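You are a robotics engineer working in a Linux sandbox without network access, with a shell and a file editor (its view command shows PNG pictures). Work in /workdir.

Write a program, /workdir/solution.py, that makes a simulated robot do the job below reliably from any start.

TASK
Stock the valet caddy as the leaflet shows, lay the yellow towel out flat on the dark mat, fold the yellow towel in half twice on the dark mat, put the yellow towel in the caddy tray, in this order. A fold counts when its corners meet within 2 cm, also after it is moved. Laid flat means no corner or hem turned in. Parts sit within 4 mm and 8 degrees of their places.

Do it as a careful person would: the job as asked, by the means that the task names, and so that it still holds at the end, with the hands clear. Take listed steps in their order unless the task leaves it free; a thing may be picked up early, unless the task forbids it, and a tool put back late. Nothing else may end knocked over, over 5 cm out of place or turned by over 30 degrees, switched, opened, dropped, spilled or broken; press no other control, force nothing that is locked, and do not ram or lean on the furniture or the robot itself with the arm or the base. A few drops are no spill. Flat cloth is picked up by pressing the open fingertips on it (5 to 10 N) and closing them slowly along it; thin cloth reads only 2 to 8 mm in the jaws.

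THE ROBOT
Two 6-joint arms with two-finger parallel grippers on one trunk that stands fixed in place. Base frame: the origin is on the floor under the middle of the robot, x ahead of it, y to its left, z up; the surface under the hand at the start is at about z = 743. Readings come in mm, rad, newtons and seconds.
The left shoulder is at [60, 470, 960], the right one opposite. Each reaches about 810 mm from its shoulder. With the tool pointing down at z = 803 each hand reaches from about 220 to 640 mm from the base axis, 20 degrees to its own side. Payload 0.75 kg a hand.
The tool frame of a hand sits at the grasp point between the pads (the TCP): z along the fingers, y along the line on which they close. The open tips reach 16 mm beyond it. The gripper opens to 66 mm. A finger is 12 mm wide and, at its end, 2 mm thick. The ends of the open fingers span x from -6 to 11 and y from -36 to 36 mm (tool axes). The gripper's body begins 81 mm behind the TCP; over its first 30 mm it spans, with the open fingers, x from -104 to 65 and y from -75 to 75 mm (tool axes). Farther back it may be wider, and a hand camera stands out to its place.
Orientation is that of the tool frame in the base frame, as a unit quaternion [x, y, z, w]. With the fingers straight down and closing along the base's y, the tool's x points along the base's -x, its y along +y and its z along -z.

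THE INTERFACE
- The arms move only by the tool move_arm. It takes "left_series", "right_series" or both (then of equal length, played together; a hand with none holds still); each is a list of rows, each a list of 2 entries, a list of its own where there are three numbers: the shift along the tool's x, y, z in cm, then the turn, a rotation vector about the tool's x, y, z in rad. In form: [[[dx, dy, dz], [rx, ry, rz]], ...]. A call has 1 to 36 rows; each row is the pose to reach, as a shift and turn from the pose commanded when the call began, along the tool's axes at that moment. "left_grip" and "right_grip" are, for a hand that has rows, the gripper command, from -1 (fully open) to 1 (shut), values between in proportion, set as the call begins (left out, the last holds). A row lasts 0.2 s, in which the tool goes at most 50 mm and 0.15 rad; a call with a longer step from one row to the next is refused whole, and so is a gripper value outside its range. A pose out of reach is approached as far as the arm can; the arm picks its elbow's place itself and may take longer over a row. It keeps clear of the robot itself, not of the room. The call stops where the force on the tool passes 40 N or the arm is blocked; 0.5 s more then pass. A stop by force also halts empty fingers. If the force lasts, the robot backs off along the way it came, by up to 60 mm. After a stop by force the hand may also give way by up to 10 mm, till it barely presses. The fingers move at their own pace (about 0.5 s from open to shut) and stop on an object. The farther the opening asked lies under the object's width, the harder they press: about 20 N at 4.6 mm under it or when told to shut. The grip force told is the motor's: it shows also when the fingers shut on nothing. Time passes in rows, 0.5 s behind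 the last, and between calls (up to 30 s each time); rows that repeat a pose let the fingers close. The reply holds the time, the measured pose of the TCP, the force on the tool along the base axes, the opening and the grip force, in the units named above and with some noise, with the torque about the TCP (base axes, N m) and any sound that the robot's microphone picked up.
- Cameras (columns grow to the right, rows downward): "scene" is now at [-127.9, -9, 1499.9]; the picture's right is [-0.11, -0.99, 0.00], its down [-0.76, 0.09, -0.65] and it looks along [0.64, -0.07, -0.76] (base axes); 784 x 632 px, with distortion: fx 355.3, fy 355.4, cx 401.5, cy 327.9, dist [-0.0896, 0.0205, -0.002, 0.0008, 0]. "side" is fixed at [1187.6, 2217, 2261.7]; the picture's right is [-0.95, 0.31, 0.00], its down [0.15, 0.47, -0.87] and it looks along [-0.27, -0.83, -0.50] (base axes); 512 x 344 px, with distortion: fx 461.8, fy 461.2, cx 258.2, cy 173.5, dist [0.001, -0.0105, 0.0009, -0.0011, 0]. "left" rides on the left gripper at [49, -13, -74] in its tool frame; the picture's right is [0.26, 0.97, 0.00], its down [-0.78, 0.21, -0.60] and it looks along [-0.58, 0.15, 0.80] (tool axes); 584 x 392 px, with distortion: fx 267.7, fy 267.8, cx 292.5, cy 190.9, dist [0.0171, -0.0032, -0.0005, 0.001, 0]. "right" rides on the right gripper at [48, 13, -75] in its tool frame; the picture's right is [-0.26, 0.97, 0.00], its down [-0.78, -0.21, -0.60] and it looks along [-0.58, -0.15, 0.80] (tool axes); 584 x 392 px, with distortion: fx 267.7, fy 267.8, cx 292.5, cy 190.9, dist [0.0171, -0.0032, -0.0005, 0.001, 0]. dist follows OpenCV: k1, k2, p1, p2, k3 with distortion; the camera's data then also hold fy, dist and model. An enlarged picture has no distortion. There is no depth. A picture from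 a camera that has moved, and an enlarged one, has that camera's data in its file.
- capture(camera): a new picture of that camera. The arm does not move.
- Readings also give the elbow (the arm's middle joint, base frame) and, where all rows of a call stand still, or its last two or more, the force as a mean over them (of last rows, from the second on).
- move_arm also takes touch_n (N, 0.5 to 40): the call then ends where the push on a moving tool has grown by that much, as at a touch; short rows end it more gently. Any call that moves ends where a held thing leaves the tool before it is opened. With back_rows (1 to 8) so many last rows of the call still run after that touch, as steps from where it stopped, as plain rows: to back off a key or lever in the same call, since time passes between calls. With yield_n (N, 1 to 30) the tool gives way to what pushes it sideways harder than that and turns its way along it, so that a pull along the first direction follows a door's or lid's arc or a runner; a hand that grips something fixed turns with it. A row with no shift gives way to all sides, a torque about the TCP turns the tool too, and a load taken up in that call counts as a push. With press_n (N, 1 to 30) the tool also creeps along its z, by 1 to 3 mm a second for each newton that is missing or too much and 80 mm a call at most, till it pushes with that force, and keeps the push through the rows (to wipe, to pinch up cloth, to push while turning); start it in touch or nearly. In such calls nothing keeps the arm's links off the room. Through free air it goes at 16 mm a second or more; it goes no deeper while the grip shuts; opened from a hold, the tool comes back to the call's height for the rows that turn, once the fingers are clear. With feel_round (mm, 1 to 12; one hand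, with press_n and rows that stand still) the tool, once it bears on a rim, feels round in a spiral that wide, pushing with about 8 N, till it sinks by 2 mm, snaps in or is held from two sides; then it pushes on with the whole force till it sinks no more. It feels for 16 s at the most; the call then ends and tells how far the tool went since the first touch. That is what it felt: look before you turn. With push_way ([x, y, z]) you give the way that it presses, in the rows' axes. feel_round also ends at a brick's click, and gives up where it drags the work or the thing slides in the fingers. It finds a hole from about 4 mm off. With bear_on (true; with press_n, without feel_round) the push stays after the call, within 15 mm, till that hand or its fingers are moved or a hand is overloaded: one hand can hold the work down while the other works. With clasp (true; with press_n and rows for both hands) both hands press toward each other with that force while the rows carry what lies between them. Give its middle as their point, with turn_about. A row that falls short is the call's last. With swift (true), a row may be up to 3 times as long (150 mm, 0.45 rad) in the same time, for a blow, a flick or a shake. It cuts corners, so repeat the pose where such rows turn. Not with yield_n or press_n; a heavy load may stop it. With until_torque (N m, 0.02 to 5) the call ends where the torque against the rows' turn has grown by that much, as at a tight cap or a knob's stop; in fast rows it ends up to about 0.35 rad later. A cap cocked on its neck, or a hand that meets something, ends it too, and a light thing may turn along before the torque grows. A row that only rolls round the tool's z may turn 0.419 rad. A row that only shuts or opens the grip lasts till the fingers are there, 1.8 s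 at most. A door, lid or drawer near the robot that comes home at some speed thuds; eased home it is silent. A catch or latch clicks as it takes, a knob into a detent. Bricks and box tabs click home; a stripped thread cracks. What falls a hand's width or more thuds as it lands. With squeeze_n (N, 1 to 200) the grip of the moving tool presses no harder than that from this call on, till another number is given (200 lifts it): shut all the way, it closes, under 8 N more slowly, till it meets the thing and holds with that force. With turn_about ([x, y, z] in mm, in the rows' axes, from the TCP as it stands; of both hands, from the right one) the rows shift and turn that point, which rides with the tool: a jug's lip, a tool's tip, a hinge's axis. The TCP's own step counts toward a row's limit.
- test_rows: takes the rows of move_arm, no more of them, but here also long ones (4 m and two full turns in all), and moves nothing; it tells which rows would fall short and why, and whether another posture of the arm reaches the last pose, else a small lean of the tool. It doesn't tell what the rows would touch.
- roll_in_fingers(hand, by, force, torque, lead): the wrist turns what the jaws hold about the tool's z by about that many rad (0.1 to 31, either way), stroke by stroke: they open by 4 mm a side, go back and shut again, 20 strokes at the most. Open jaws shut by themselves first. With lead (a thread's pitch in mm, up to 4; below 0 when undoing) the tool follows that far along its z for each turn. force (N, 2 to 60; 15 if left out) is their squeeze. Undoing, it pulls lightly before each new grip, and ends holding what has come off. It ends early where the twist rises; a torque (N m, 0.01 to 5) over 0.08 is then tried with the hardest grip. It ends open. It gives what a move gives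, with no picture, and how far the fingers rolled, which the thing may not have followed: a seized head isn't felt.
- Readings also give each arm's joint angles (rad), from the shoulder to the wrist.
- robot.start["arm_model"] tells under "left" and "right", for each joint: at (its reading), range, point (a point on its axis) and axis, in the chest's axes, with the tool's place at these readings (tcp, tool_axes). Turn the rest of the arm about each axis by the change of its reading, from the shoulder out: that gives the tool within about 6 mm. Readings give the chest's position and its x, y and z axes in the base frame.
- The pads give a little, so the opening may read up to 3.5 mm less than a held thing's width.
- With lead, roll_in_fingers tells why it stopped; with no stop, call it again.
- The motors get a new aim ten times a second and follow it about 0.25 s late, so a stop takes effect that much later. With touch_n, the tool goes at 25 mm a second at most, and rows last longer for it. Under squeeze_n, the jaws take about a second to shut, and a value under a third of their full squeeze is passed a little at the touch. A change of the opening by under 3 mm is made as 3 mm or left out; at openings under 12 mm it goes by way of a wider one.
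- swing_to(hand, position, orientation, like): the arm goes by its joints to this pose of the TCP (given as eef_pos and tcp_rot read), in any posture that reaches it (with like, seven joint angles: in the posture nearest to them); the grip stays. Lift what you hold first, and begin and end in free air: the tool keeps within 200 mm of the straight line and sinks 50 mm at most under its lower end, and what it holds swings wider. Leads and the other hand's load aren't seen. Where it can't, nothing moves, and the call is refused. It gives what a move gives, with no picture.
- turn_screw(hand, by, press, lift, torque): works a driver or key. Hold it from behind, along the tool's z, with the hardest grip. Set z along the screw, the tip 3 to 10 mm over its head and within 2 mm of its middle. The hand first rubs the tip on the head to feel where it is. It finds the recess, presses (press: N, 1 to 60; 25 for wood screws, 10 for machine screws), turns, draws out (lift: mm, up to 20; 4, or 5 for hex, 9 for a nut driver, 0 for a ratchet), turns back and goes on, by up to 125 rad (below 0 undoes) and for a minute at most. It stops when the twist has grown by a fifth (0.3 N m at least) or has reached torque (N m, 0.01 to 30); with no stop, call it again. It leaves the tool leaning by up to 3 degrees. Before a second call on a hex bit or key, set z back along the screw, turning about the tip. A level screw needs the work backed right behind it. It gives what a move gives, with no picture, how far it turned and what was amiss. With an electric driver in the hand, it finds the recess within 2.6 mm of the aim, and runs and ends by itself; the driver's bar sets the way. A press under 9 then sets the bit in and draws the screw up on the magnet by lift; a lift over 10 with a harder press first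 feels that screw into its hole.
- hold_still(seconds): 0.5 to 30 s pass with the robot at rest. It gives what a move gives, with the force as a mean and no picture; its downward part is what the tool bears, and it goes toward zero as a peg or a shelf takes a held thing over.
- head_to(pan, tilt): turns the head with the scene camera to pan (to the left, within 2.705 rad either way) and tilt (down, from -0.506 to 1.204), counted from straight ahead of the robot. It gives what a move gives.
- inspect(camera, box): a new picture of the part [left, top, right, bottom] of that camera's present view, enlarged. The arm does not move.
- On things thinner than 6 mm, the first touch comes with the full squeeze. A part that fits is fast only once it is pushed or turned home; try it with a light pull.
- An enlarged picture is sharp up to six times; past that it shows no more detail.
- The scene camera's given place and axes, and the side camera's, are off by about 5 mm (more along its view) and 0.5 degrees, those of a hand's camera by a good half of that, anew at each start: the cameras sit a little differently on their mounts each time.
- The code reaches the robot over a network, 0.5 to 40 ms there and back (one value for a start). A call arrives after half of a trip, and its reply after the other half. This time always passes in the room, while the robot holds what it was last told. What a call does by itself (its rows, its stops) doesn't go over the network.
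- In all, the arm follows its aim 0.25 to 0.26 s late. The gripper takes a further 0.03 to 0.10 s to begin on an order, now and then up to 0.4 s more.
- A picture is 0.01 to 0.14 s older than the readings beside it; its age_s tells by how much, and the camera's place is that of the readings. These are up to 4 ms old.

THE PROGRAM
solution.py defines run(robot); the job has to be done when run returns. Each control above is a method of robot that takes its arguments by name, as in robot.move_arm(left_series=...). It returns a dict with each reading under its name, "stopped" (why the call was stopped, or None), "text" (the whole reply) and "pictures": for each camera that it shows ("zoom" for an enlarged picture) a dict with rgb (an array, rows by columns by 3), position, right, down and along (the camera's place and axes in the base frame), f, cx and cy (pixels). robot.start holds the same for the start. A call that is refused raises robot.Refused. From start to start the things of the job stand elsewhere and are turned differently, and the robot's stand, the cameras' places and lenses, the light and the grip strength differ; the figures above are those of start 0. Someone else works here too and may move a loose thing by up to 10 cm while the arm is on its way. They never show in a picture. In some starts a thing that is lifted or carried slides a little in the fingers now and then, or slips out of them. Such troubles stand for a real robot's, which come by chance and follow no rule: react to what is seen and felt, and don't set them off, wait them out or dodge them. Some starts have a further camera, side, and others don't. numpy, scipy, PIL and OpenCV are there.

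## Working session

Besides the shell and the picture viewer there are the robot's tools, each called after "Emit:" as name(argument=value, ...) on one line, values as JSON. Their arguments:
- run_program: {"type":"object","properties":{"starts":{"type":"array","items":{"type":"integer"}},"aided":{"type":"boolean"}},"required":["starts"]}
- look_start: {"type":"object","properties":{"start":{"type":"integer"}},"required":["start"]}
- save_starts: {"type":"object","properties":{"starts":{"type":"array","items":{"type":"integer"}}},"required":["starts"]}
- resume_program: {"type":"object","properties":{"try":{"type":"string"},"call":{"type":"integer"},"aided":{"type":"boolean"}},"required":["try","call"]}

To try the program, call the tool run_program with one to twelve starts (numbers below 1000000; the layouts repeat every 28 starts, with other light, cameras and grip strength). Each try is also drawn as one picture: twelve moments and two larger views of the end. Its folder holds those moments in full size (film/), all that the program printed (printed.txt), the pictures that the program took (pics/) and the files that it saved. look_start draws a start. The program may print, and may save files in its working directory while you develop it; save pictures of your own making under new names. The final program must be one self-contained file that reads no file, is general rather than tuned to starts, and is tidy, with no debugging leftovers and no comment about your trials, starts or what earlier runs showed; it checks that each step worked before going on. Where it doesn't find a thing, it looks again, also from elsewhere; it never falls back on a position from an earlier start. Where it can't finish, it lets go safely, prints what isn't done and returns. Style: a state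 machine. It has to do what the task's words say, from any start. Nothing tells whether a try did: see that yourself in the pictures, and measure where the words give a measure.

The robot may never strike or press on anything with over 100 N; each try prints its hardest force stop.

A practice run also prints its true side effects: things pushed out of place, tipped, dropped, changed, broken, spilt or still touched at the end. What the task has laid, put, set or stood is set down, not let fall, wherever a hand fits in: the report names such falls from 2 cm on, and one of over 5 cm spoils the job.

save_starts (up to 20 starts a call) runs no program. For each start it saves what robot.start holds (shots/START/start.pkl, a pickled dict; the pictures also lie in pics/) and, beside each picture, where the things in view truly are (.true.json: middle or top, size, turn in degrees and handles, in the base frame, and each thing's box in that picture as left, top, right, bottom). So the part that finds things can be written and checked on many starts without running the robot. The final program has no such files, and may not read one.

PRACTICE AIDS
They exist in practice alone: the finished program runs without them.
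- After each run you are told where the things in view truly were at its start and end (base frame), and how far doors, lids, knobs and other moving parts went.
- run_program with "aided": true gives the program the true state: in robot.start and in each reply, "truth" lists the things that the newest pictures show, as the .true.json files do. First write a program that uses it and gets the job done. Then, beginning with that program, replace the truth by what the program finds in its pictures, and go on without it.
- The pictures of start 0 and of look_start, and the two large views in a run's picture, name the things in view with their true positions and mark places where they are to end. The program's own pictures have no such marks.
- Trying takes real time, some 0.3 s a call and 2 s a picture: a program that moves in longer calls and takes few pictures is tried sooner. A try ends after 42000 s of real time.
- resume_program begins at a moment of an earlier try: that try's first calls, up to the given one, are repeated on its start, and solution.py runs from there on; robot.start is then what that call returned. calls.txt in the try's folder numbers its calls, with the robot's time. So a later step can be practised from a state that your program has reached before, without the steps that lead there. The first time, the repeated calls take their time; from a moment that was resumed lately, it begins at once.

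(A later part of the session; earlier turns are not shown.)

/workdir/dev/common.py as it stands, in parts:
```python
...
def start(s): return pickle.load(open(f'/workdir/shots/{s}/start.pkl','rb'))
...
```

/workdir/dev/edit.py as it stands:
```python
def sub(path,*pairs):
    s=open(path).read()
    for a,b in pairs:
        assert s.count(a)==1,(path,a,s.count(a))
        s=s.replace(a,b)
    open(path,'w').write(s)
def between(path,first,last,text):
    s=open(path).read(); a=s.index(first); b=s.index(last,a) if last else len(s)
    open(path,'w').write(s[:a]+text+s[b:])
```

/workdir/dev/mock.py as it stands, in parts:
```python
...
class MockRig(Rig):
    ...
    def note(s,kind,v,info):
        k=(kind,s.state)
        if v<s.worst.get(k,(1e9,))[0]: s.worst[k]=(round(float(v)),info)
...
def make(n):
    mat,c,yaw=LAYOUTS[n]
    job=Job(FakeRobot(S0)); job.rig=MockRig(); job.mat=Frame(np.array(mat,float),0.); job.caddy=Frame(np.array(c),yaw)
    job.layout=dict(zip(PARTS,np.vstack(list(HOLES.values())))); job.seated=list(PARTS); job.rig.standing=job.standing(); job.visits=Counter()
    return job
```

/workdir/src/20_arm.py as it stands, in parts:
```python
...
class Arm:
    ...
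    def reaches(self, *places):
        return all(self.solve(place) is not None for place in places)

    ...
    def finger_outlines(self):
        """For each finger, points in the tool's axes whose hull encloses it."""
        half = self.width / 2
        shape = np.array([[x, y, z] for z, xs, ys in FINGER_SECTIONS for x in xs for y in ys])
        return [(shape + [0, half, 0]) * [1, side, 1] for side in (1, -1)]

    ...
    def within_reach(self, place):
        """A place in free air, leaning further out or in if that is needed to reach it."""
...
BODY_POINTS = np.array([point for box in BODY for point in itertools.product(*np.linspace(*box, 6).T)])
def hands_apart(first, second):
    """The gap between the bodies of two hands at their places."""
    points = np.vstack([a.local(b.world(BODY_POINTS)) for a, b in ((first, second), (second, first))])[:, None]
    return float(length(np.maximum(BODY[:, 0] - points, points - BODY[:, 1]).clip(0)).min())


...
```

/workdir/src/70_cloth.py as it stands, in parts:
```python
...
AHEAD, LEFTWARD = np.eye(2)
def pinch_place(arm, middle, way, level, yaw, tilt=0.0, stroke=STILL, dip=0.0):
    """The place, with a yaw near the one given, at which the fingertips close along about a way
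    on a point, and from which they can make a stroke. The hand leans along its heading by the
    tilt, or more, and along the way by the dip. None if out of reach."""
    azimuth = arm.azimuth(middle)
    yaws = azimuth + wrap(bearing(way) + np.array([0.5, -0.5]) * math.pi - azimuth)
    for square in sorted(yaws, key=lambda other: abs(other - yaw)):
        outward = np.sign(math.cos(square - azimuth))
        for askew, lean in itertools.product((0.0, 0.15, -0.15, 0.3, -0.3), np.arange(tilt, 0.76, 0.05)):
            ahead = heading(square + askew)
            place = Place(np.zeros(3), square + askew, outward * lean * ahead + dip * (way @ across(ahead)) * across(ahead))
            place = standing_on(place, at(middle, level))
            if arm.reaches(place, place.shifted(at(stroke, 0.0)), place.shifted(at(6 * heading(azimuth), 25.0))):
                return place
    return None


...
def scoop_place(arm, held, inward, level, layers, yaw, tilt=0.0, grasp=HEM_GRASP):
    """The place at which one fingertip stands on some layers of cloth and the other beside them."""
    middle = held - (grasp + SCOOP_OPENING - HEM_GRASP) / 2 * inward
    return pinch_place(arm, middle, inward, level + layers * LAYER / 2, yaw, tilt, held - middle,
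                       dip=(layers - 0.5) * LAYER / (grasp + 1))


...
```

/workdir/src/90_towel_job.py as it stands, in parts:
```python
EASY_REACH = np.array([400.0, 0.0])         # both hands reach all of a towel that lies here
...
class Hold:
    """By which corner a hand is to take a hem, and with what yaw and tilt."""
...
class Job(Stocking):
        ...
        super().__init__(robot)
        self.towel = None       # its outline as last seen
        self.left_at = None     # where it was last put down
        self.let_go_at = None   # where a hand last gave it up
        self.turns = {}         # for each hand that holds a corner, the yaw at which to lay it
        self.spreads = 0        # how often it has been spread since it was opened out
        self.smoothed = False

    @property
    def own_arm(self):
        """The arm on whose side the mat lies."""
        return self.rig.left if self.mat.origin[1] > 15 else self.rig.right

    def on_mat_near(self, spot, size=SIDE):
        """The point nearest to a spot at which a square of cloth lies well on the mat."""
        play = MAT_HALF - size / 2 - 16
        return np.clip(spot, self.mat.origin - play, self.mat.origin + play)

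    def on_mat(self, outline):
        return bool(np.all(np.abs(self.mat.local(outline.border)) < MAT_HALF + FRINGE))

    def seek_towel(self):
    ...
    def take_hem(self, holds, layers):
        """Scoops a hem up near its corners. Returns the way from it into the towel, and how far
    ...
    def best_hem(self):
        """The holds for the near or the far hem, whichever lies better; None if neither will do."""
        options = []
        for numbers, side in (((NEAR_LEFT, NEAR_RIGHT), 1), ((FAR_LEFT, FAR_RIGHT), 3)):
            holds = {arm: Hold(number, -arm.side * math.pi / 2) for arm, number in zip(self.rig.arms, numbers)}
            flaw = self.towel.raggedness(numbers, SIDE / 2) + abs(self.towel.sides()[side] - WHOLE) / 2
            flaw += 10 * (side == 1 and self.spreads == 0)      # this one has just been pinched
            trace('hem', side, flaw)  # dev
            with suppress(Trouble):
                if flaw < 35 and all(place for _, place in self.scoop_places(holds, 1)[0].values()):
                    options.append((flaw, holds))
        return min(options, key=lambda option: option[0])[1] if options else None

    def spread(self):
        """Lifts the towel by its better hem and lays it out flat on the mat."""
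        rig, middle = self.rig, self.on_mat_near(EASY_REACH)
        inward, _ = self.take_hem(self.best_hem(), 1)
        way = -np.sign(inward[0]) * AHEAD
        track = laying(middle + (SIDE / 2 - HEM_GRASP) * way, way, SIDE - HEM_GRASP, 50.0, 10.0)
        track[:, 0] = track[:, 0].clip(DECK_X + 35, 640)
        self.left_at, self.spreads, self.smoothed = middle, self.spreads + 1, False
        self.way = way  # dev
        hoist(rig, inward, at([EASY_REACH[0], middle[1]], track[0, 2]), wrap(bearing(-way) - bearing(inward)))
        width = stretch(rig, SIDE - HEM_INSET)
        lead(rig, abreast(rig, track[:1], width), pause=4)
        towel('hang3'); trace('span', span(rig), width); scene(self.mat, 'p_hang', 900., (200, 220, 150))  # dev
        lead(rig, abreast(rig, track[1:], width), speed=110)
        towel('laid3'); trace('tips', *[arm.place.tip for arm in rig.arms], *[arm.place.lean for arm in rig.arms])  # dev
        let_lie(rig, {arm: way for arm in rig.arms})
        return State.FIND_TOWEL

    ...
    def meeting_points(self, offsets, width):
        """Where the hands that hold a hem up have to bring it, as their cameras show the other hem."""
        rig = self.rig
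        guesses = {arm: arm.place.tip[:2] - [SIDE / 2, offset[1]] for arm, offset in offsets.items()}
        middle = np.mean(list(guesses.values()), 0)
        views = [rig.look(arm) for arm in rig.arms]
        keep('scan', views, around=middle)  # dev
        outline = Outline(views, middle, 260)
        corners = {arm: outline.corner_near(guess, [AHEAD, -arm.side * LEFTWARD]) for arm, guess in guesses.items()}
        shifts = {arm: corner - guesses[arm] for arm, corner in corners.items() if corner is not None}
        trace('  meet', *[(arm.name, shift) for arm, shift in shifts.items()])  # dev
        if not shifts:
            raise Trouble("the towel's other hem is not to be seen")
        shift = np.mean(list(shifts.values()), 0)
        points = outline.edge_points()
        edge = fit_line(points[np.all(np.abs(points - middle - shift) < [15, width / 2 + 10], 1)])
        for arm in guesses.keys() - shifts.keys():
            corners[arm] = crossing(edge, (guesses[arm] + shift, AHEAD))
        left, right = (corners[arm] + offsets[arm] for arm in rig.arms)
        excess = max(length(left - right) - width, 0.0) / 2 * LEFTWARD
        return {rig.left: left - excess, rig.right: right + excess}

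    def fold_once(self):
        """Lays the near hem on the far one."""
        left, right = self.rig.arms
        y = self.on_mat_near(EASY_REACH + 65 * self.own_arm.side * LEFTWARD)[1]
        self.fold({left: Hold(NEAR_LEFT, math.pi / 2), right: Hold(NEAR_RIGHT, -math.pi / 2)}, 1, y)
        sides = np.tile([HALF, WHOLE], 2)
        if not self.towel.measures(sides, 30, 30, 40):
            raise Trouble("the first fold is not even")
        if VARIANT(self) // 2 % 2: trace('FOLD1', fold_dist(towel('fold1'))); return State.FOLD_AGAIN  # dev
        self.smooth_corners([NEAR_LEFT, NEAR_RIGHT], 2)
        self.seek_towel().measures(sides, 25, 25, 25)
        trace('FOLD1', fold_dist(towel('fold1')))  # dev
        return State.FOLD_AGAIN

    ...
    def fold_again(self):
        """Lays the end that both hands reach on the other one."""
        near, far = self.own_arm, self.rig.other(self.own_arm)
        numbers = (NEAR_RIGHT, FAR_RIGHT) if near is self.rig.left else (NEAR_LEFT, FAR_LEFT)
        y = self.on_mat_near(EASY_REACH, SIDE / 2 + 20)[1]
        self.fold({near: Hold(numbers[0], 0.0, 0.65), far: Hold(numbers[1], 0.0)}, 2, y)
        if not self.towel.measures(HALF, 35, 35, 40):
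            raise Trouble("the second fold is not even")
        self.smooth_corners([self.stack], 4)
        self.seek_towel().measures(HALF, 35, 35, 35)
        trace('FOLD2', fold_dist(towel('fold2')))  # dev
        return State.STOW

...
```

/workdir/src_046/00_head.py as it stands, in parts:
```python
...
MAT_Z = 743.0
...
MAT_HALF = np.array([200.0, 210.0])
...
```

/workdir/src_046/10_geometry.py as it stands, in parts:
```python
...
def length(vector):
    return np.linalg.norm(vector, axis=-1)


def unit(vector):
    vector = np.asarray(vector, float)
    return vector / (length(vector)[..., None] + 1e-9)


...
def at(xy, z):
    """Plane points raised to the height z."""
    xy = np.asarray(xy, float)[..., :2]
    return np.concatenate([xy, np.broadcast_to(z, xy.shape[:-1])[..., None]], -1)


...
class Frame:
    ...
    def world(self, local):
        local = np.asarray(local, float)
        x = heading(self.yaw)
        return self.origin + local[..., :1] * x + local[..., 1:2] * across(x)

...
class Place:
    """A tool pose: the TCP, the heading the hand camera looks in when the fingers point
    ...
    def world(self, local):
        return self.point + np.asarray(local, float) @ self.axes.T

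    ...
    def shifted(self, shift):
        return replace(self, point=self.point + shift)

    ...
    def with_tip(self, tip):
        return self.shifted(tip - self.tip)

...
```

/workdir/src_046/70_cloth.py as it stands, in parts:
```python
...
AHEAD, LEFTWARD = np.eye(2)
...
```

```bash
cd /workdir && cat dev/dry2.py dev/mock.py dev/hooks.py; cat dev/b.sh; cat dev/tl.py; cat exp/p1.py
```

```text
"""dry2.py [-v] [-f] layouts.. : kinematic dry run of the towel states (-f: from the flat towel on)"""
from mock import *
import lib,traceback
g=vars(lib); nop=lambda *a,**k:None
g.update(towel=lambda *a:np.zeros((4,3)),scene=nop,jaws=nop,snap=nop,closeup=nop,fold_dist=nop,trace=lambda *a:print(*a) if '-v' in sys.argv else None,has_cloth=lambda *a:True)
def rect(c,w,h,a=0.): return Frame(np.array(c,float),a).world(np.array([[1,1],[-1,1],[-1,-1],[1,-1]])*[w/2,h/2])
def dry(n):
    var=int(os.environ.get('VAR',4*(n%3))); g['VARIANT']=lambda j:var; off=np.array(eval(os.environ.get('OFF','0,0')),float)
    job=make(n); rig=job.rig; L,R=rig.arms; job.locate_caddy=lambda *a:rig.rest(R)
    mp=job.meeting_points
    def meet(offsets,width):
        h=between_hands(rig); rig.polys=[rect(h-[77,0]+off,160,span(rig)+52)]
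        return mp(offsets,width)
    job.meeting_points=meet
    st=State.FIND_TOWEL; c=job.mat.world([110,370]); rig.polys=[c+np.array([[-160,0],[-60,-100],[80,-70],[80,70],[-60,100]])]; seq=[]
    spot=job.on_mat_near(EASY_REACH)
    if '-f' in sys.argv: rig.polys=[rect(spot+off,320,320)]; job.left_at=spot; job.towel=1; job.spreads=2; job.smoothed=True
    try:
        while st is not State.DONE and len(seq)<24:
            rig.state=st.name; rig.taut=268
            if st is State.DOUBLE: h=L.place.tip[:2]; rig.polys=[h+np.array([[0,0],[-90,-290],[0,-380],[90,-290]])]; rig.taut=330
            if st is State.TAKE_SECOND: h=L.place.tip[:2]; rig.polys=[h+np.array([[0,0],[-215,-215],[0,-430]])]
            if st is State.OPEN_OUT: rig.polys=[rect(EASY_REACH+off+[8,0],304,320)]
            if st is State.SPREAD: rig.polys=[rect(spot+off,320,320)]
            if st is State.CHECK_TRAY: rig.polys=[rect(job.caddy.world(TRAY_MIDDLE),160,160,job.caddy.yaw)]
            seq.append(st.name); st=getattr(job,st.name.lower())()
        print(n,LAYOUTS[n][0],var,'ok',len(seq),round(rig.maxlean,2))
    except Exception as e:
        tb=traceback.extract_tb(sys.exc_info()[2]); print(n,LAYOUTS[n][0],var,seq[-1],repr(e)[:150],[(f.name,f.lineno) for f in tb[1:5]])
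    for k,v in rig.worst.items():
        if v[0]<{'hands':6,'deck':5,'parts':15}[k[0]]: print('    ',k,v)
    sys.stdout.flush(); return job
if __name__=='__main__':
    for n in [int(a) for a in sys.argv[1:] if a.isdigit()]: dry(n)
"""kinematic dry run: reach, clearances and exceptions only"""
from lib import *
import lib
S0=start(0)
class MockRig(Rig):
    def __init__(s):
        super().__init__(FakeRobot(S0)); s.polys=[]; s.maxlean=0; s.taut=1e9; s.standing=[]; s.worst={}; s.state=''
        for a in s.arms: a.width=66.
        s.pic={a:S0['pictures'][a.name] for a in s.arms}; s.eyes={a:a.eye(View(s.pic[a])) for a in s.arms}
    def note(s,kind,v,info):
        k=(kind,s.state)
        if v<s.worst.get(k,(1e9,))[0]: s.worst[k]=(round(float(v)),info)
    def move(s,paths,speed=200.,opening=None,pause=0,**o):
        paths={a:p if isinstance(p,list) else [p] for a,p in paths.items()}
        ways=s._steps(paths,speed); now={a:a.place for a in s.arms}
        for ps in zip(*ways.values()):
            P={**now,**dict(zip(ways,ps))}; s.note('hands',hands_apart(*P.values()),[(np.round(p.tip).tolist(),round(p.yaw,2),np.round(p.lean,2).tolist()) for p in P.values()])
        for a,steps in ways.items():
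            if opening is not None: a.width=max(opening,2.5)
            pl=[a.solve(q,slack=0.1) for q in steps]
            if any(j is None for j in pl): raise Trouble(f'way out of {a.name} reach {[(np.round(q.tip),q.yaw,q.lean) for q,j in zip(steps,pl) if j is None][0]}')
            for q in steps:
                info=(a.name,np.round(q.tip).tolist(),round(q.yaw,2),np.round(q.lean,2).tolist())
                if q.point[2]<900:
                    P=q.world(np.vstack([hand_points(a.width),BODY_POINTS]))
                    s.note('deck',np.maximum(P[:,0]-DECK_X,P[:,2]-DECK_Z).min(),info)
                    if q.point[1]<-50: s.note('parts',min(np.maximum(length(P[:,:2]-f[:2])-r,P[:,2]-f[2]-h).min() for sh,f in s.standing for r,h in ((sh.radius,sh.height-sh.cap),(sh.top_radius,sh.height))),info)
            a.joints=pl[-1]; a.told_point,a.told_axes,_=a.forward(a.joints)
            s.maxlean=max(s.maxlean,*[length(q.lean) for q in steps])
        pull=max(0,span(s)-s.taut)*0.6; w=unit(s.right.place.tip-s.left.place.tip); s.left.force=pull*w; s.right.force=-pull*w
    def stay(s,arms,rows=1,opening=None,**o):
        for a in arms:
            if opening is not None: a.width=max(opening,2.5)
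    def press(s,shifts,force,rows,opening=None,**o):
        s.move({a:a.place.shifted(at(v,0.)) for a,v in shifts.items()},opening=opening)
        for a in shifts: a.force=np.array([0,0,9.])
    def wait(s,t): pass
    def allows(s,a,p): return True
    def look(s,a):
        v=View(s.pic[a]); v.origin,v.axes=a.camera(a.joints,s.eyes[a],a.offsets,a.mount); v.rgb=np.full_like(v.rgb,70)
        for P in s.polys:
            P=np.array(P,float); Q=np.vstack([np.linspace(p,q,20) for p,q in zip(P,np.roll(P,-1,0))])
            cv2.fillPoly(v.rgb,[(v.project(at(Q,CLOTH_Z)).clip(-3000,3000)*8).astype(np.int32)],(220,190,40),cv2.LINE_AA,3)
        return v.behind([a.place.world(o) for o in a.finger_outlines()])
LAYOUTS=pickle.load(open('/workdir/dev/layouts.pkl','rb'))
def make(n):
    mat,c,yaw=LAYOUTS[n]
    job=Job(FakeRobot(S0)); job.rig=MockRig(); job.mat=Frame(np.array(mat,float),0.); job.caddy=Frame(np.array(c),yaw)
    job.layout=dict(zip(PARTS,np.vstack(list(HOLES.values())))); job.seated=list(PARTS); job.rig.standing=job.standing(); job.visits=Counter()
    return job
# ---- development hooks
import pickle as _pickle, time as _time, os as _os, traceback as _tb
class Dev:
    cur=None; first=0
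    def __init__(s,robot):
        s._r=robot; s.start=robot.start; s.Refused=robot.Refused; s.n=0; s.t=robot.start.get('time',0); s.t0=_time.time()
        s.f=open('log.txt','w'); s.T={}; s.calls=open('calls.pkl','wb'); Dev.cur=s; s._note('start',{},robot.start); s.k=0; s.pics=[]
        _os.makedirs('dbg',exist_ok=True)
    def _note(s,name,kw,r):
        for t in r.get('truth') or []: s.T[t['name']]=t
        s.t=r.get('time',s.t)
        _pickle.dump((s.n,name,kw,{k:v for k,v in r.items() if k!='pictures'}),s.calls); s.calls.flush()
    def __getattr__(s,name):
        def call(**kw):
            s.n+=1; r=getattr(s._r,name)(**kw); s._note(name,kw,r)
            extra=[l for l in r['text'].split('\n') if any(w in l for w in ('stopped','reach','sound','heard','left the','slip','thud','click')) and 'as much as was asked' not in l]
            if extra and name!='test_rows': trace('   !',name,' | '.join(extra)[:260])
            return r
        return call
def _fmt(a):
    if isinstance(a,np.ndarray): return str(np.round(a.astype(float),1 if np.abs(a).max(initial=0)>5 else 2).tolist()).replace(' ','')
    if isinstance(a,(float,np.floating)): return '%.2f'%a
    if isinstance(a,(list,tuple)): return '['+','.join(_fmt(x) for x in a)+']'
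    return str(a)
def trace(*a):
    s=Dev.cur; print(f'[{s.n+Dev.first} {s.t:.0f}s {_time.time()-s.t0:.0f}r]',*[_fmt(x) for x in a],file=s.f,flush=True)
def keep(tag,obj=None,**kw):
    """saves views (as png + pickle) or other objects"""
    s=Dev.cur; s.k+=1; base=f'dbg/{s.k:03d}_{tag}'
    def pack(o):
        if isinstance(o,View):
            d=dict(o.__dict__); d['rgb']=cv2.imencode('.png',o.rgb)[1]; d['free']=cv2.imencode('.png',o.free.astype(np.uint8))[1]
            return ('View',{k:v for k,v in d.items() if k in('rgb','free','origin','axes','lens','distortion','size','joints','eye')})
        if isinstance(o,(Frame,Place)): return (type(o).__name__,dict(o.__dict__))
        if isinstance(o,Arm): return o.name
        if isinstance(o,(list,tuple)): return [pack(x) for x in o]
        if isinstance(o,dict): return {pack(k):pack(x) for k,x in o.items()}
        return o
    _pickle.dump(dict(obj=pack(obj),truth=dict(s.T),n=s.n,**pack(kw)),open(base+'.pkl','wb'))
def refresh_truth():
    s=Dev.cur; s.capture(camera='scene'); return s.T
def snap(tag,c,h):
    """scene zoom for my own eyes"""
    s=Dev.cur; v=View(s.start['pictures']['scene']) if 'scene' in s.start['pictures'] else getattr(s,'_sv',None) if '_sv' in s.__dict__ else None
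    if v is None: v=s._sv=View(s.capture(camera='scene')['pictures']['scene'])
    P=np.array([[c[0]+a*h[0],c[1]+b*h[1],c[2]+e*h[2]] for a in (-1,1) for b in (-1,1) for e in (-1,1)])
    uv=v.project(P); lo=np.maximum(uv.min(0),0); hi=np.minimum(uv.max(0),[783,631])
    z=View(s.inspect(camera='scene',box=[int(lo[0]),int(lo[1]),int(hi[0]),int(hi[1])])['pictures']['zoom']); keep(tag,z); return z
def guarded(fn):
    def run(robot):
        d=Dev(robot)
        try: fn(d)
        except Exception: trace('CRASH',_tb.format_exc()[-900:]); print('CRASH',_tb.format_exc()[-200:])
        trace('end')
    return run
def report(part):
    if not Dev.cur.T: return
    T=refresh_truth(); t=T['valet caddy']; F=Frame(np.array(t['centre'][:2]),math.radians(t['yaw']))
    trace('RESULT',part.colour,F.local(T[part.name]['centre']),T[part.name]['centre'][2],T[part.name]['tilt'],t['centre'])
def towel(tag=''):
    T=refresh_truth(); t=T['yellow towel']; c=np.array(t['own_corners'])
    trace('TOWEL',tag,c,'open',t['lies_open'],'top',t['top_z'],{k:v for k,v in t.items() if k not in('name','centre','corners','top_z','own_corners','lies_open','box')})
    return c
def save_job(job,name='job'):
    rig=job.rig
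    d=dict(start={k:v for k,v in Dev.cur.start.items() if k!='pictures'},arms=[dict(offsets=a.offsets,mount=a.mount,lag=a.lag,gains=a.gains) for a in rig.arms],
           mat=(job.mat.origin,job.mat.yaw),caddy=(job.caddy.origin,job.caddy.yaw) if job.caddy else None,n=Dev.cur.n,first=Dev.first)
    _pickle.dump(d,open(name+'.pkl','wb')); trace('SAVED',name)
def scene(mat,tag,z=800.,h=(260,330,80)): return snap(tag,at(mat.origin+[0,40],z),h)
def jaws(rig,arm,tag='jaws'):
    if not Dev.jaws: return
    u,w=(292+(35 if arm.name=='left' else -35)*0,150)
    z=rig._true_view(arm,Dev.cur.inspect(camera=arm.name,box=[u-110,w-100,u+110,w+120])['pictures']['zoom']); keep(tag,z)
Dev.jaws=True
def fold_dist(c):
    d=length(c[:,None]-c[None]); return np.round(d[np.triu_indices(4,1)])
def closeup(rig,arm,p,tag='close',half=45):
    try:
        pl=arm.viewpoints(p,260,HOVER_Z-20)[0]; rig.travel(arm,pl,height=HOVER_Z,opening=FULL_OPENING,pause=2)
    except (Trouble,IndexError) as t: trace('no closeup',t); return
    v=rig.look(arm); P=np.array(p)+half*np.array([[1,1,0],[1,-1,0],[-1,1,0],[-1,-1,0],[0,0,.6]]); keep(tag,rig.enlarge(arm,v,P),p=p)
#!/bin/bash
# b.sh exp1 exp2 ... : concatenates experiments and builds
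cd /workdir; rm -f /tmp/exp.py; for f in "$@"; do cat exp/$f.py >> /tmp/exp.py; done; python3 dev/build.py /tmp/exp.py
"""tl.py RUN start... : short towel log"""
import sys,re,glob
run=sys.argv[1]; starts=sys.argv[2:] or sorted((d.split('start')[1] for d in glob.glob(f'/workdir/runs/{run}_start*')),key=int)
for s in starts:
    L=open(f'/workdir/runs/{run}_start{s}/log.txt').read().split('\n')
    i=next((k for k,l in enumerate(L) if '== FIND_TOWEL' in l),None)
    if i is None: continue
    print('=====',s,[l for l in L if '] cal ' in l][0].split('cal ')[1].split(' ')[0] if any('] cal ' in l for l in L) else ''); out=[]
    for l in L[i:]:
        m=re.match(r'\[(\d+) (\d+)s \d+r\] (.*)',l)
        if not m: continue
        t=m[3].strip(); t=re.sub(r'(\d)\.0+(?=[,\] ]|$)',r'\1',t)
        if t.startswith('=='): out.append(f'\n{m[1]}:{t[3:]}' if 'FIND_TOWEL' in t or 'FOLD' in t or 'STOW' in t else f'{m[1]}:{t[3:]}')
        elif t.startswith('TOWEL scan'): out.append('open'+t.split('open')[1].split(' {')[0]+' z'+str([int(float(x)) for x in re.findall(r',([\d.]+)\]',t.split(' open')[0])]).replace(' ',''))
        elif t.startswith('measures'): out.append('M'+t.split(' ',2)[2])
        elif re.match('VARIANT|FOLD|TRAY|TROUBLE|CRASH',t) or 'force' in t and '!' in t: out.append(t[:150])
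    print(' '.join(out).lstrip('\n'))
def main(robot):
    rig=Rig(robot); L,R=rig.arms
    def P(x,y,z,yaw,lean): t=np.array([x,y,z],float); return Place(t,yaw,np.array(lean,float)).with_tip(t)
    rig.rest(L); rig.rest(R)
    rig.go({L:P(440,60,850,0,(0,-.1)),R:P(300,-40,900,0,(.6,0))},opening=0.0)
    def test(d):
        kw={}
        for arm,pl in d.items():
            origin,axes,_=arm.forward(arm.joints+arm.lag); j=arm.solve(pl,slack=.1)
            if j is None: return 'x'
            tcp,tool,_=arm.forward(j); kw[arm.name+'_series']=[[(axes.T@(tcp-origin)/10).tolist(),turn_of(axes.T@tool).tolist()]]
        t=robot.test_rows(**kw)['text']
        if 'fall short' in t: trace(t[:300].replace('\n',' '))
        return '#' if 'fall short' in t else '.'
    for fl in ((0,-.35),(.15,-.2),(.28,-.42)):
        for yaw in (0,.15):
            print('far',fl,yaw,*[f'{ln}:'+''.join(test({L:P(441,-22,757,0,fl),R:P(441-sp,-22,757,yaw,ln*heading(yaw))}) for sp in (80,90,100,110,120,130)) for ln in (.5,.65,.8)])
    for yaw in (0,.15,.3):
        print('deck',yaw,*[f'{ln}:'+''.join(test({L:P(460,200,900,0,(0,0)),R:P(x,60,744,yaw,ln*heading(yaw))}) for x in (270,280,290,300,310,320,330)) for ln in (.55,.65,.75,.85)])
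    rig.go({L:P(441,-22,800,0,(.15,-.2)),R:P(300,-22,800,0,(.65,0))})
    for sp in (130,120,110,100,90,80):
        try:
            rig._keep_apart=lambda w:None
            print(sp,rig.move({R:P(441-sp,-22,800,0,(.65,0))},speed=40,pause=2),np.round(L.place.tip-R.place.tip),round(hands_apart(L.place,R.place)))
        except Trouble as t: print(t)
    snap('hands',np.array([400,-20,860.]),(120,120,100)); keep('side',View(robot.inspect(camera='side',box=[220,110,340,220])['pictures']['zoom']))
run=guarded(main)
```

```bash
cd /workdir/dev && nproc && time (echo 5 1 6 19 3 22 | xargs -n1 -P2 python3 dry2.py -f); python3 - <<'E'
from lib import *
s=start(0)
print(s['arm_model']['left']['range'])
print(s['arm_model']['left']['point'],s['arm_model']['right']['point'])
E
```

```text
2
1 [435.0, -60.0] 4 FOLD_AGAIN Trouble('the right hand does not reach the towel') [('fold_again', 324), ('fold', 252), ('take_hem', 193), ('scoop', 94)]
5 [485.0, -160.0] 8 ok 5 0.66
6 [435.0, 40.0] 0 FOLD_AGAIN Trouble('the left hand does not reach the towel') [('fold_again', 324), ('fold', 252), ('take_hem', 193), ('scoop', 94)]
19 [435.0, -10.0] 4 FOLD_AGAIN Trouble('the right hand does not reach the towel') [('fold_again', 324), ('fold', 252), ('take_hem', 193), ('scoop', 94)]
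3 [385.0, -10.0] 0 FOLD_AGAIN Trouble('the right hand does not reach the towel') [('fold_again', 324), ('fold', 252), ('take_hem', 193), ('scoop', 94)]
22 [385.0, 40.0] 4 FOLD_AGAIN Trouble('the left hand does not reach the towel') [('fold_again', 324), ('fold', 252), ('take_hem', 193), ('scoop', 94)]
[[-3.05433, 3.05433], [-1.81514, 1.22173], [0.0, 0.0], [0.03491, 3.10669], [-3.05433, 3.05433], [-1.8326, 2.19911], [-3.05433, 3.05433]]
[[60.0, 470.0, -48.1], [60.0, 470.0, 0.0], [60.0, 470.0, 0.0], [120.2, 366.4, 281.4], [220.4, 193.8, 294.4], [270.5, 107.5, 301.0], [269.8, 108.7, 196.2]] [[60.0, -470.0, -48.0], [60.0, -470.0, 0.0], [60.0, -470.0, 0.0], [146.9, -360.0, 271.8], [270.1, -203.9, 250.6], [331.7, -125.8, 240.0], [330.6, -127.2, 135.3]]
real	0m19.074s
user	0m31.780s
sys	0m2.653s
```

```bash
cd /workdir/dev && python3 - <<'E'
from edit import *
sub('/workdir/src/90_towel_job.py',("play = MAT_HALF - size / 2 - 16","play = MAT_HALF - size / 2 - 12"),("EASY_REACH + 65 * self.own_arm.side","EASY_REACH + 100 * self.own_arm.side"))
sub('/workdir/src/70_cloth.py',("(0.0, 0.15, -0.15, 0.3, -0.3)","(0.0, 0.15, -0.15, 0.3, -0.3, 0.45, -0.45, 0.6, -0.6)"))
E
cat > t1.py <<'E'
from mock import *
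job=make(19); L,R=job.rig.arms
for yend in (40,60,80,90,100,110,120):
  for tilt in (.5,.58,.65):
    n=scoop_place(R,np.array([331.,yend-29]),-LEFTWARD,MAT_Z,2,0.,tilt); f=scoop_place(L,np.array([439.,yend-29]),-LEFTWARD,MAT_Z,2,0.)
    if n is None: print(yend,tilt,None); continue
    n2=n.shifted([0,-19,10]); f2=f.shifted([0,-19,10])
    print(yend,tilt,round(n.yaw,2),n.lean.round(2),f.yaw,f.lean.round(2),round(hands_apart(n2,f)),round(hands_apart(n2,f.shifted([0,0,40]))),round(hands_apart(n2,f2)))
E
python3 t1.py
```

```text
40 0.5 0.0 [ 0.5  -0.11] -3.3306690738754696e-16 [ 0.05 -0.11] 33 14 33
40 0.58 0.0 [ 0.58 -0.11] -3.3306690738754696e-16 [ 0.05 -0.11] 45 22 44
40 0.65 0.0 [ 0.65 -0.11] -3.3306690738754696e-16 [ 0.05 -0.11] 55 30 53
60 0.5 0.15 [ 0.51 -0.03] -1.1102230246251565e-16 [-0.   -0.11] 41 15 37
60 0.58 0.15 [ 0.59 -0.02] -1.1102230246251565e-16 [-0.   -0.11] 53 24 48
60 0.65 0.15 [ 0.66 -0.01] -1.1102230246251565e-16 [-0.   -0.11] 62 34 56
80 0.5 0.3 [0.51 0.05] 1.1102230246251565e-16 [ 0.   -0.11] 41 15 37
80 0.58 0.3 [0.58 0.08] 1.1102230246251565e-16 [ 0.   -0.11] 52 24 47
80 0.65 0.3 [0.65 0.1 ] 1.1102230246251565e-16 [ 0.   -0.11] 61 34 55
90 0.5 0.3 [0.51 0.05] 0.0 [ 0.   -0.11] 41 15 37
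90 0.58 0.3 [0.58 0.08] 0.0 [ 0.   -0.11] 52 24 47
90 0.65 0.3 [0.65 0.1 ] 0.0 [ 0.   -0.11] 61 34 55
100 0.5 0.45 [0.49 0.13] -2.220446049250313e-16 [-0.   -0.11] 41 15 37
100 0.58 0.45 [0.56 0.17] -2.220446049250313e-16 [-0.   -0.11] 52 24 47
100 0.65 0.45 [0.63 0.2 ] -2.220446049250313e-16 [-0.   -0.11] 60 33 54
110 0.5 0.45 [0.54 0.15] -1.1102230246251565e-16 [-0.   -0.11] 48 20 43
110 0.58 0.45 [0.56 0.17] -1.1102230246251565e-16 [-0.   -0.11] 52 24 47
110 0.65 0.45 [0.63 0.2 ] -1.1102230246251565e-16 [-0.   -0.11] 60 33 54
120 0.5 0.45 [0.72 0.24] 2.220446049250313e-16 [ 0.   -0.11] 72 46 63
120 0.58 0.45 [0.7  0.23] 2.220446049250313e-16 [ 0.   -0.11] 70 44 61
120 0.65 0.45 [0.72 0.24] 2.220446049250313e-16 [ 0.   -0.11] 72 46 63
```

```bash
cd /workdir && grep -l "^far" runs/*/printed.txt | while read f; do echo $f; cat $f; done; grep -h "would meet" runs/04*/log.txt | cut -c1-250 | head
```

```text
runs/045_start1/printed.txt
far (0, -0.35) 0 0.5:...... 0.65:...... 0.8:......
far (0, -0.35) 0.15 0.5:...... 0.65:...... 0.8:......
far (0.15, -0.2) 0 0.5:.#.... 0.65:...... 0.8:......
far (0.15, -0.2) 0.15 0.5:#..... 0.65:...... 0.8:......
far (0.28, -0.42) 0 0.5:#..... 0.65:...... 0.8:......
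far (0.28, -0.42) 0.15 0.5:#..... 0.65:...... 0.8:......
deck 0 0.55:#...... 0.65:##..... 0.75:##..... 0.85:#####..
deck 0.15 0.55:##..... 0.65:##..... 0.75:##..... 0.85:######.
deck 0.3 0.55:#...... 0.65:##..... 0.75:##..... 0.85:#####..
130 None [132.  -4.  -1.] 19
120 None [122.  -3.  -2.] 8
110 None [112.  -5.  -3.] 0
100 None [102.  -2.  -2.] 0
90 None [93. -5. -1.] 0
80 None [82. -1. -1.] 0
[494 792s 1431r]    ! move_arm right hand out of reach, approached as far as the arm can: row 1 (row 1: the arm would meet the robot's body; short by 0.0 mm and 0.0 rad)
[495 793s 1434r]    ! move_arm right hand out of reach, approached as far as the arm can: row 1 (row 1: the arm would meet the robot's body; short by 0.0 mm and 0.0 rad)
[496 794s 1436r]    ! move_arm right hand out of reach, approached as far as the arm can: row 1 (row 1: the arm would meet the robot's body; short by 0.0 mm and 0.0 rad)
[497 794s 1438r]    ! move_arm right hand out of reach, approached as far as the arm can: row 1 (row 1: the arm would meet the robot's body; short by 0.0 mm and 0.0 rad)
[498 797s 1446r]    ! move_arm right hand out of reach, approached as far as the arm can: row 2 (row 2: the arm would meet the robot's body; short by 0.0 mm and 0.0 rad)
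[412 663s 882r]    ! move_arm right hand out of reach, approached as far as the arm can: row 1 (row 1: the arm would meet the robot's body; short by 0.0 mm and 0.0 rad)
[413 664s 885r]    ! move_arm right hand out of reach, approached as far as the arm can: row 1 (row 1: the arm would meet the robot's body; short by 0.0 mm and 0.0 rad)
[414 664s 887r]    ! move_arm right hand out of reach, approached as far as the arm can: row 1 (row 1: the arm would meet the robot's body; short by 0.0 mm and 0.0 rad)
[415 665s 890r]    ! move_arm right hand out of reach, approached as far as the arm can: row 1 (row 1: the arm would meet the robot's body; short by 0.0 mm and 0.0 rad)
[416 670s 917r]    ! move_arm right hand out of reach, approached as far as the arm can: row 1 (row 1: the arm would meet the robot's body; short by 0.0 mm and 0.0 rad)
```

```bash
cd /workdir/dev && python3 - <<'E'
from edit import *
sub('/workdir/src/90_towel_job.py',("Hold(numbers[0], 0.0, 0.65)","Hold(numbers[0], 0.0, 0.55)"))
sub('/workdir/src/70_cloth.py',(", 0.45, -0.45, 0.6, -0.6)",", 0.45, -0.45)"))
E
time (echo 0 5 1 4 6 19 3 22 | xargs -n1 -P2 python3 dry2.py)
```

```text
5 [485.0, -160.0] 8 SPREAD Trouble('the left hand does not reach [585.  21. 769.]') [('spread', 227), ('lead', 134), ('within_reach', 143)]
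0 [485.0, -110.0] 0 ok 18 1.25
     ('hands', 'FOLD_AGAIN') (3, [([441.0, -12.0, 1045.0], np.float64(0.0), [0.31, -0.4]), ([333.0, -11.0, 1046.0], np.float64(0.15), [0.54, 0.08])])
1 [435.0, -60.0] 4 ok 18 1.15
     ('hands', 'FOLD_AGAIN') (0, [([440.0, -15.0, 1066.0], np.float64(-0.01), [0.34, -0.43]), ([332.0, -14.0, 1066.0], np.float64(0.14), [0.54, 0.08])])
6 [435.0, 40.0] 0 ok 18 1.05
     ('hands', 'FOLD_AGAIN') (0, [([336.0, -5.0, 1066.0], np.float64(-0.3), [0.53, -0.16]), ([440.0, -4.0, 1066.0], np.float64(-0.0), [0.32, 0.39])])
4 [435.0, -110.0] 4 ok 18 1.15
     ('hands', 'FOLD_AGAIN') (0, [([440.0, -15.0, 1066.0], np.float64(-0.0), [0.34, -0.43]), ([332.0, -14.0, 1066.0], np.float64(0.15), [0.54, 0.08])])
19 [435.0, -10.0] 4 ok 18 1.15
     ('hands', 'FOLD_AGAIN') (2, [([439.0, 34.0, 1066.0], np.float64(-0.01), [0.26, -0.3]), ([338.0, 37.0, 1066.0], np.float64(0.44), [0.5, 0.24])])
3 [385.0, -10.0] 0 ok 18 1.15
     ('hands', 'FOLD_AGAIN') (2, [([440.0, 34.0, 1066.0], np.float64(-0.0), [0.26, -0.3]), ([339.0, 36.0, 1066.0], np.float64(0.45), [0.5, 0.24])])
22 [385.0, 40.0] 4 ok 18 1.05
     ('hands', 'FOLD_AGAIN') (1, [([336.0, -5.0, 1066.0], np.float64(-0.3), [0.53, -0.16]), ([440.0, -4.0, 1066.0], np.float64(0.0), [0.32, 0.39])])
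real	1m6.365s
user	1m50.145s
sys	0m6.862s
```

```bash
cd /workdir/dev && python3 - <<'E'
from edit import *
sub('/workdir/src/90_towel_job.py',("Hold(numbers[0], 0.0, 0.55)","Hold(numbers[0], 0.0, 0.65)"))
sub('/workdir/dev/mock.py',("                    s.note('deck'","                    s.note('floor',q.world(np.vstack([BODY_POINTS,*[o[4:] for o in a.finger_outlines()]]))[:,2].min()-MAT_Z,info)\n                    s.note('deck'"))
sub('/workdir/dev/dry2.py',("{'hands':6,","{'floor':12,'hands':6,"))
E
cat > t1.py <<'E'
from mock import *
job=make(19); L,R=job.rig.arms
for x,y in ((531,131),(535,112),(535,62),(585,62),(575,72),(585,12),(575,22),(560,22)):
  for z in (753,803):
    t=np.array([x,y,z],float)
    try: p=L.within_reach(Place(t,-math.pi/2).with_tip(t)).with_tip(t); print(x,y,z,p.lean.round(2),length(p.lean).round(2),end=' | ')
    except Trouble: print(x,y,z,None,end=' | ')
    way=unit(t[:2]-L.shoulder[:2]); print([round(a,2) for a in np.arange(0,1.4,.05) if L.reaches(Place(t,-math.pi/2,a*way).with_tip(t+at(8*way,0.)))][:1])
E
python3 t1.py
```

```text
531 131 753 [ 0.08 -0.06] 0.1 | [np.float64(0.1)]
531 131 803 [ 0.04 -0.03] 0.05 | [np.float64(0.05)]
535 112 753 [ 0.12 -0.09] 0.15 | [np.float64(0.15)]
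535 112 803 [ 0.08 -0.06] 0.1 | [np.float64(0.1)]
535 62 753 [ 0.27 -0.23] 0.35 | [np.float64(0.3)]
535 62 803 [ 0.19 -0.16] 0.25 | [np.float64(0.25)]
585 62 753 [ 0.47 -0.37] 0.6 | [np.float64(0.55)]
585 62 803 [ 0.39 -0.31] 0.5 | [np.float64(0.45)]
575 72 753 [ 0.4  -0.31] 0.5 | [np.float64(0.45)]
575 72 803 [ 0.32 -0.24] 0.4 | [np.float64(0.35)]
585 12 753 None | []
585 12 803 [ 0.53 -0.46] 0.7 | [np.float64(0.65)]
575 22 753 [ 0.6  -0.53] 0.8 | [np.float64(0.7)]
575 22 803 [ 0.45 -0.39] 0.6 | [np.float64(0.55)]
560 22 753 [ 0.48 -0.43] 0.65 | [np.float64(0.6)]
560 22 803 [ 0.41 -0.37] 0.55 | [np.float64(0.5)]
```

```bash
cd /workdir/dev && python3 - <<'E'
from edit import *
sub('/workdir/src/90_towel_job.py',("""    def on_mat(self, outline):""","""    @property
    def mat_is_far(self):
        \"\"\"Whether one hand does not get down to the far hem of a towel on the mat.\"\"\"
        return length(self.on_mat_near(EASY_REACH) - EASY_REACH) > 100

    def on_mat(self, outline):"""),
("options.append((flaw, holds))","options.append((flaw + 20 * (side == 3 and self.mat_is_far), holds))"),
("""        rig, middle = self.rig, self.on_mat_near(EASY_REACH)
        inward, _ = self.take_hem(self.best_hem(), 1)
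        way = -np.sign(inward[0]) * AHEAD
""","""        rig = self.rig
        inward, _ = self.take_hem(self.best_hem(), 1)
        way = -np.sign(inward[0]) * AHEAD
        middle = EASY_REACH if way[0] > 0 and self.mat_is_far else self.on_mat_near(EASY_REACH)
"""))
sub('/workdir/dev/dry2.py',("round(q.yaw,2)","round(float(q.yaw),2)")) if 0 else None
sub('/workdir/dev/mock.py',("round(q.yaw,2)","round(float(q.yaw),2)"),("round(p.yaw,2)","round(float(p.yaw),2)"))
E
time (seq 0 27 | xargs -n1 -P2 python3 dry2.py)
```

```text
1 [435.0, -60.0] 4 ok 18 1.15
0 [485.0, -110.0] 0 ok 18 1.25
3 [385.0, -10.0] 0 ok 18 1.15
2 [485.0, -110.0] 8 ok 18 1.25
4 [435.0, -110.0] 4 ok 18 1.15
5 [485.0, -160.0] 8 ok 18 1.25
6 [435.0, 40.0] 0 ok 18 1.05
7 [485.0, -110.0] 4 ok 18 1.25
8 [435.0, -60.0] 8 ok 18 1.15
     ('parts', 'FOLD_ONCE') (-2, ('right', [327.0, -246.0, 750.0], -0.79, [-0.03, -0.03]))
9 [435.0, 40.0] 0 ok 18 1.05
     ('parts', 'SPREAD') (-9, ('right', [533.0, -136.0, 750.0], 1.57, [-0.03, 0.35]))
     ('parts', 'SMOOTH') (-10, ('right', [543.0, -138.0, 749.0], 0.79, [0.1, 0.04]))
10 [435.0, -60.0] 4 ok 18 1.15
11 [435.0, 40.0] 8 ok 18 1.05
12 [435.0, -60.0] 0 ok 18 1.15
     ('parts', 'FOLD_ONCE') (-1, ('right', [348.0, -240.0, 766.0], -1.57, [0.0, -0.0]))
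13 [435.0, -60.0] 4 ok 18 1.15
     ('parts', 'FOLD_ONCE') (-10, ('right', [327.0, -246.0, 750.0], -0.79, [-0.03, -0.03]))
14 [435.0, -60.0] 8 ok 18 1.15
15 [435.0, -60.0] 0 ok 18 1.15
     ('parts', 'FOLD_ONCE') (-3, ('right', [327.0, -246.0, 750.0], -0.79, [-0.03, -0.03]))
16 [435.0, 40.0] 4 ok 18 1.05
     ('parts', 'SPREAD') (12, ('right', [533.0, -136.0, 760.0], 1.57, [-0.03, 0.35]))
17 [435.0, -60.0] 8 ok 18 1.15
18 [435.0, -110.0] 0 ok 18 1.15
     ('parts', 'FOLD_ONCE') (7, ('right', [326.0, -245.0, 750.0], -0.79, [-0.03, -0.03]))
19 [435.0, -10.0] 4 ok 18 1.15
21 [435.0, -60.0] 0 ok 18 1.15
20 [485.0, -110.0] 8 ok 18 1.25
22 [385.0, 40.0] 4 ok 18 1.05
23 [435.0, 40.0] 8 ok 18 1.05
     ('parts', 'SPREAD') (-11, ('right', [533.0, -136.0, 760.0], 1.57, [-0.03, 0.35]))
     ('parts', 'SMOOTH') (5, ('right', [543.0, -138.0, 774.0], 0.79, [0.1, 0.04]))
25 [435.0, 40.0] 4 ok 18 1.05
     ('parts', 'SPREAD') (-14, ('right', [552.0, -136.0, 761.0], 1.57, [-0.03, 0.3]))
     ('parts', 'SMOOTH') (-11, ('right', [543.0, -138.0, 761.0], 0.79, [0.1, 0.04]))
24 [485.0, -110.0] 0 ok 18 1.25
26 [435.0, 40.0] 8 ok 18 1.05
27 [435.0, -110.0] 0 ok 18 1.15
real	3m55.238s
user	7m10.301s
sys	0m28.360s
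```

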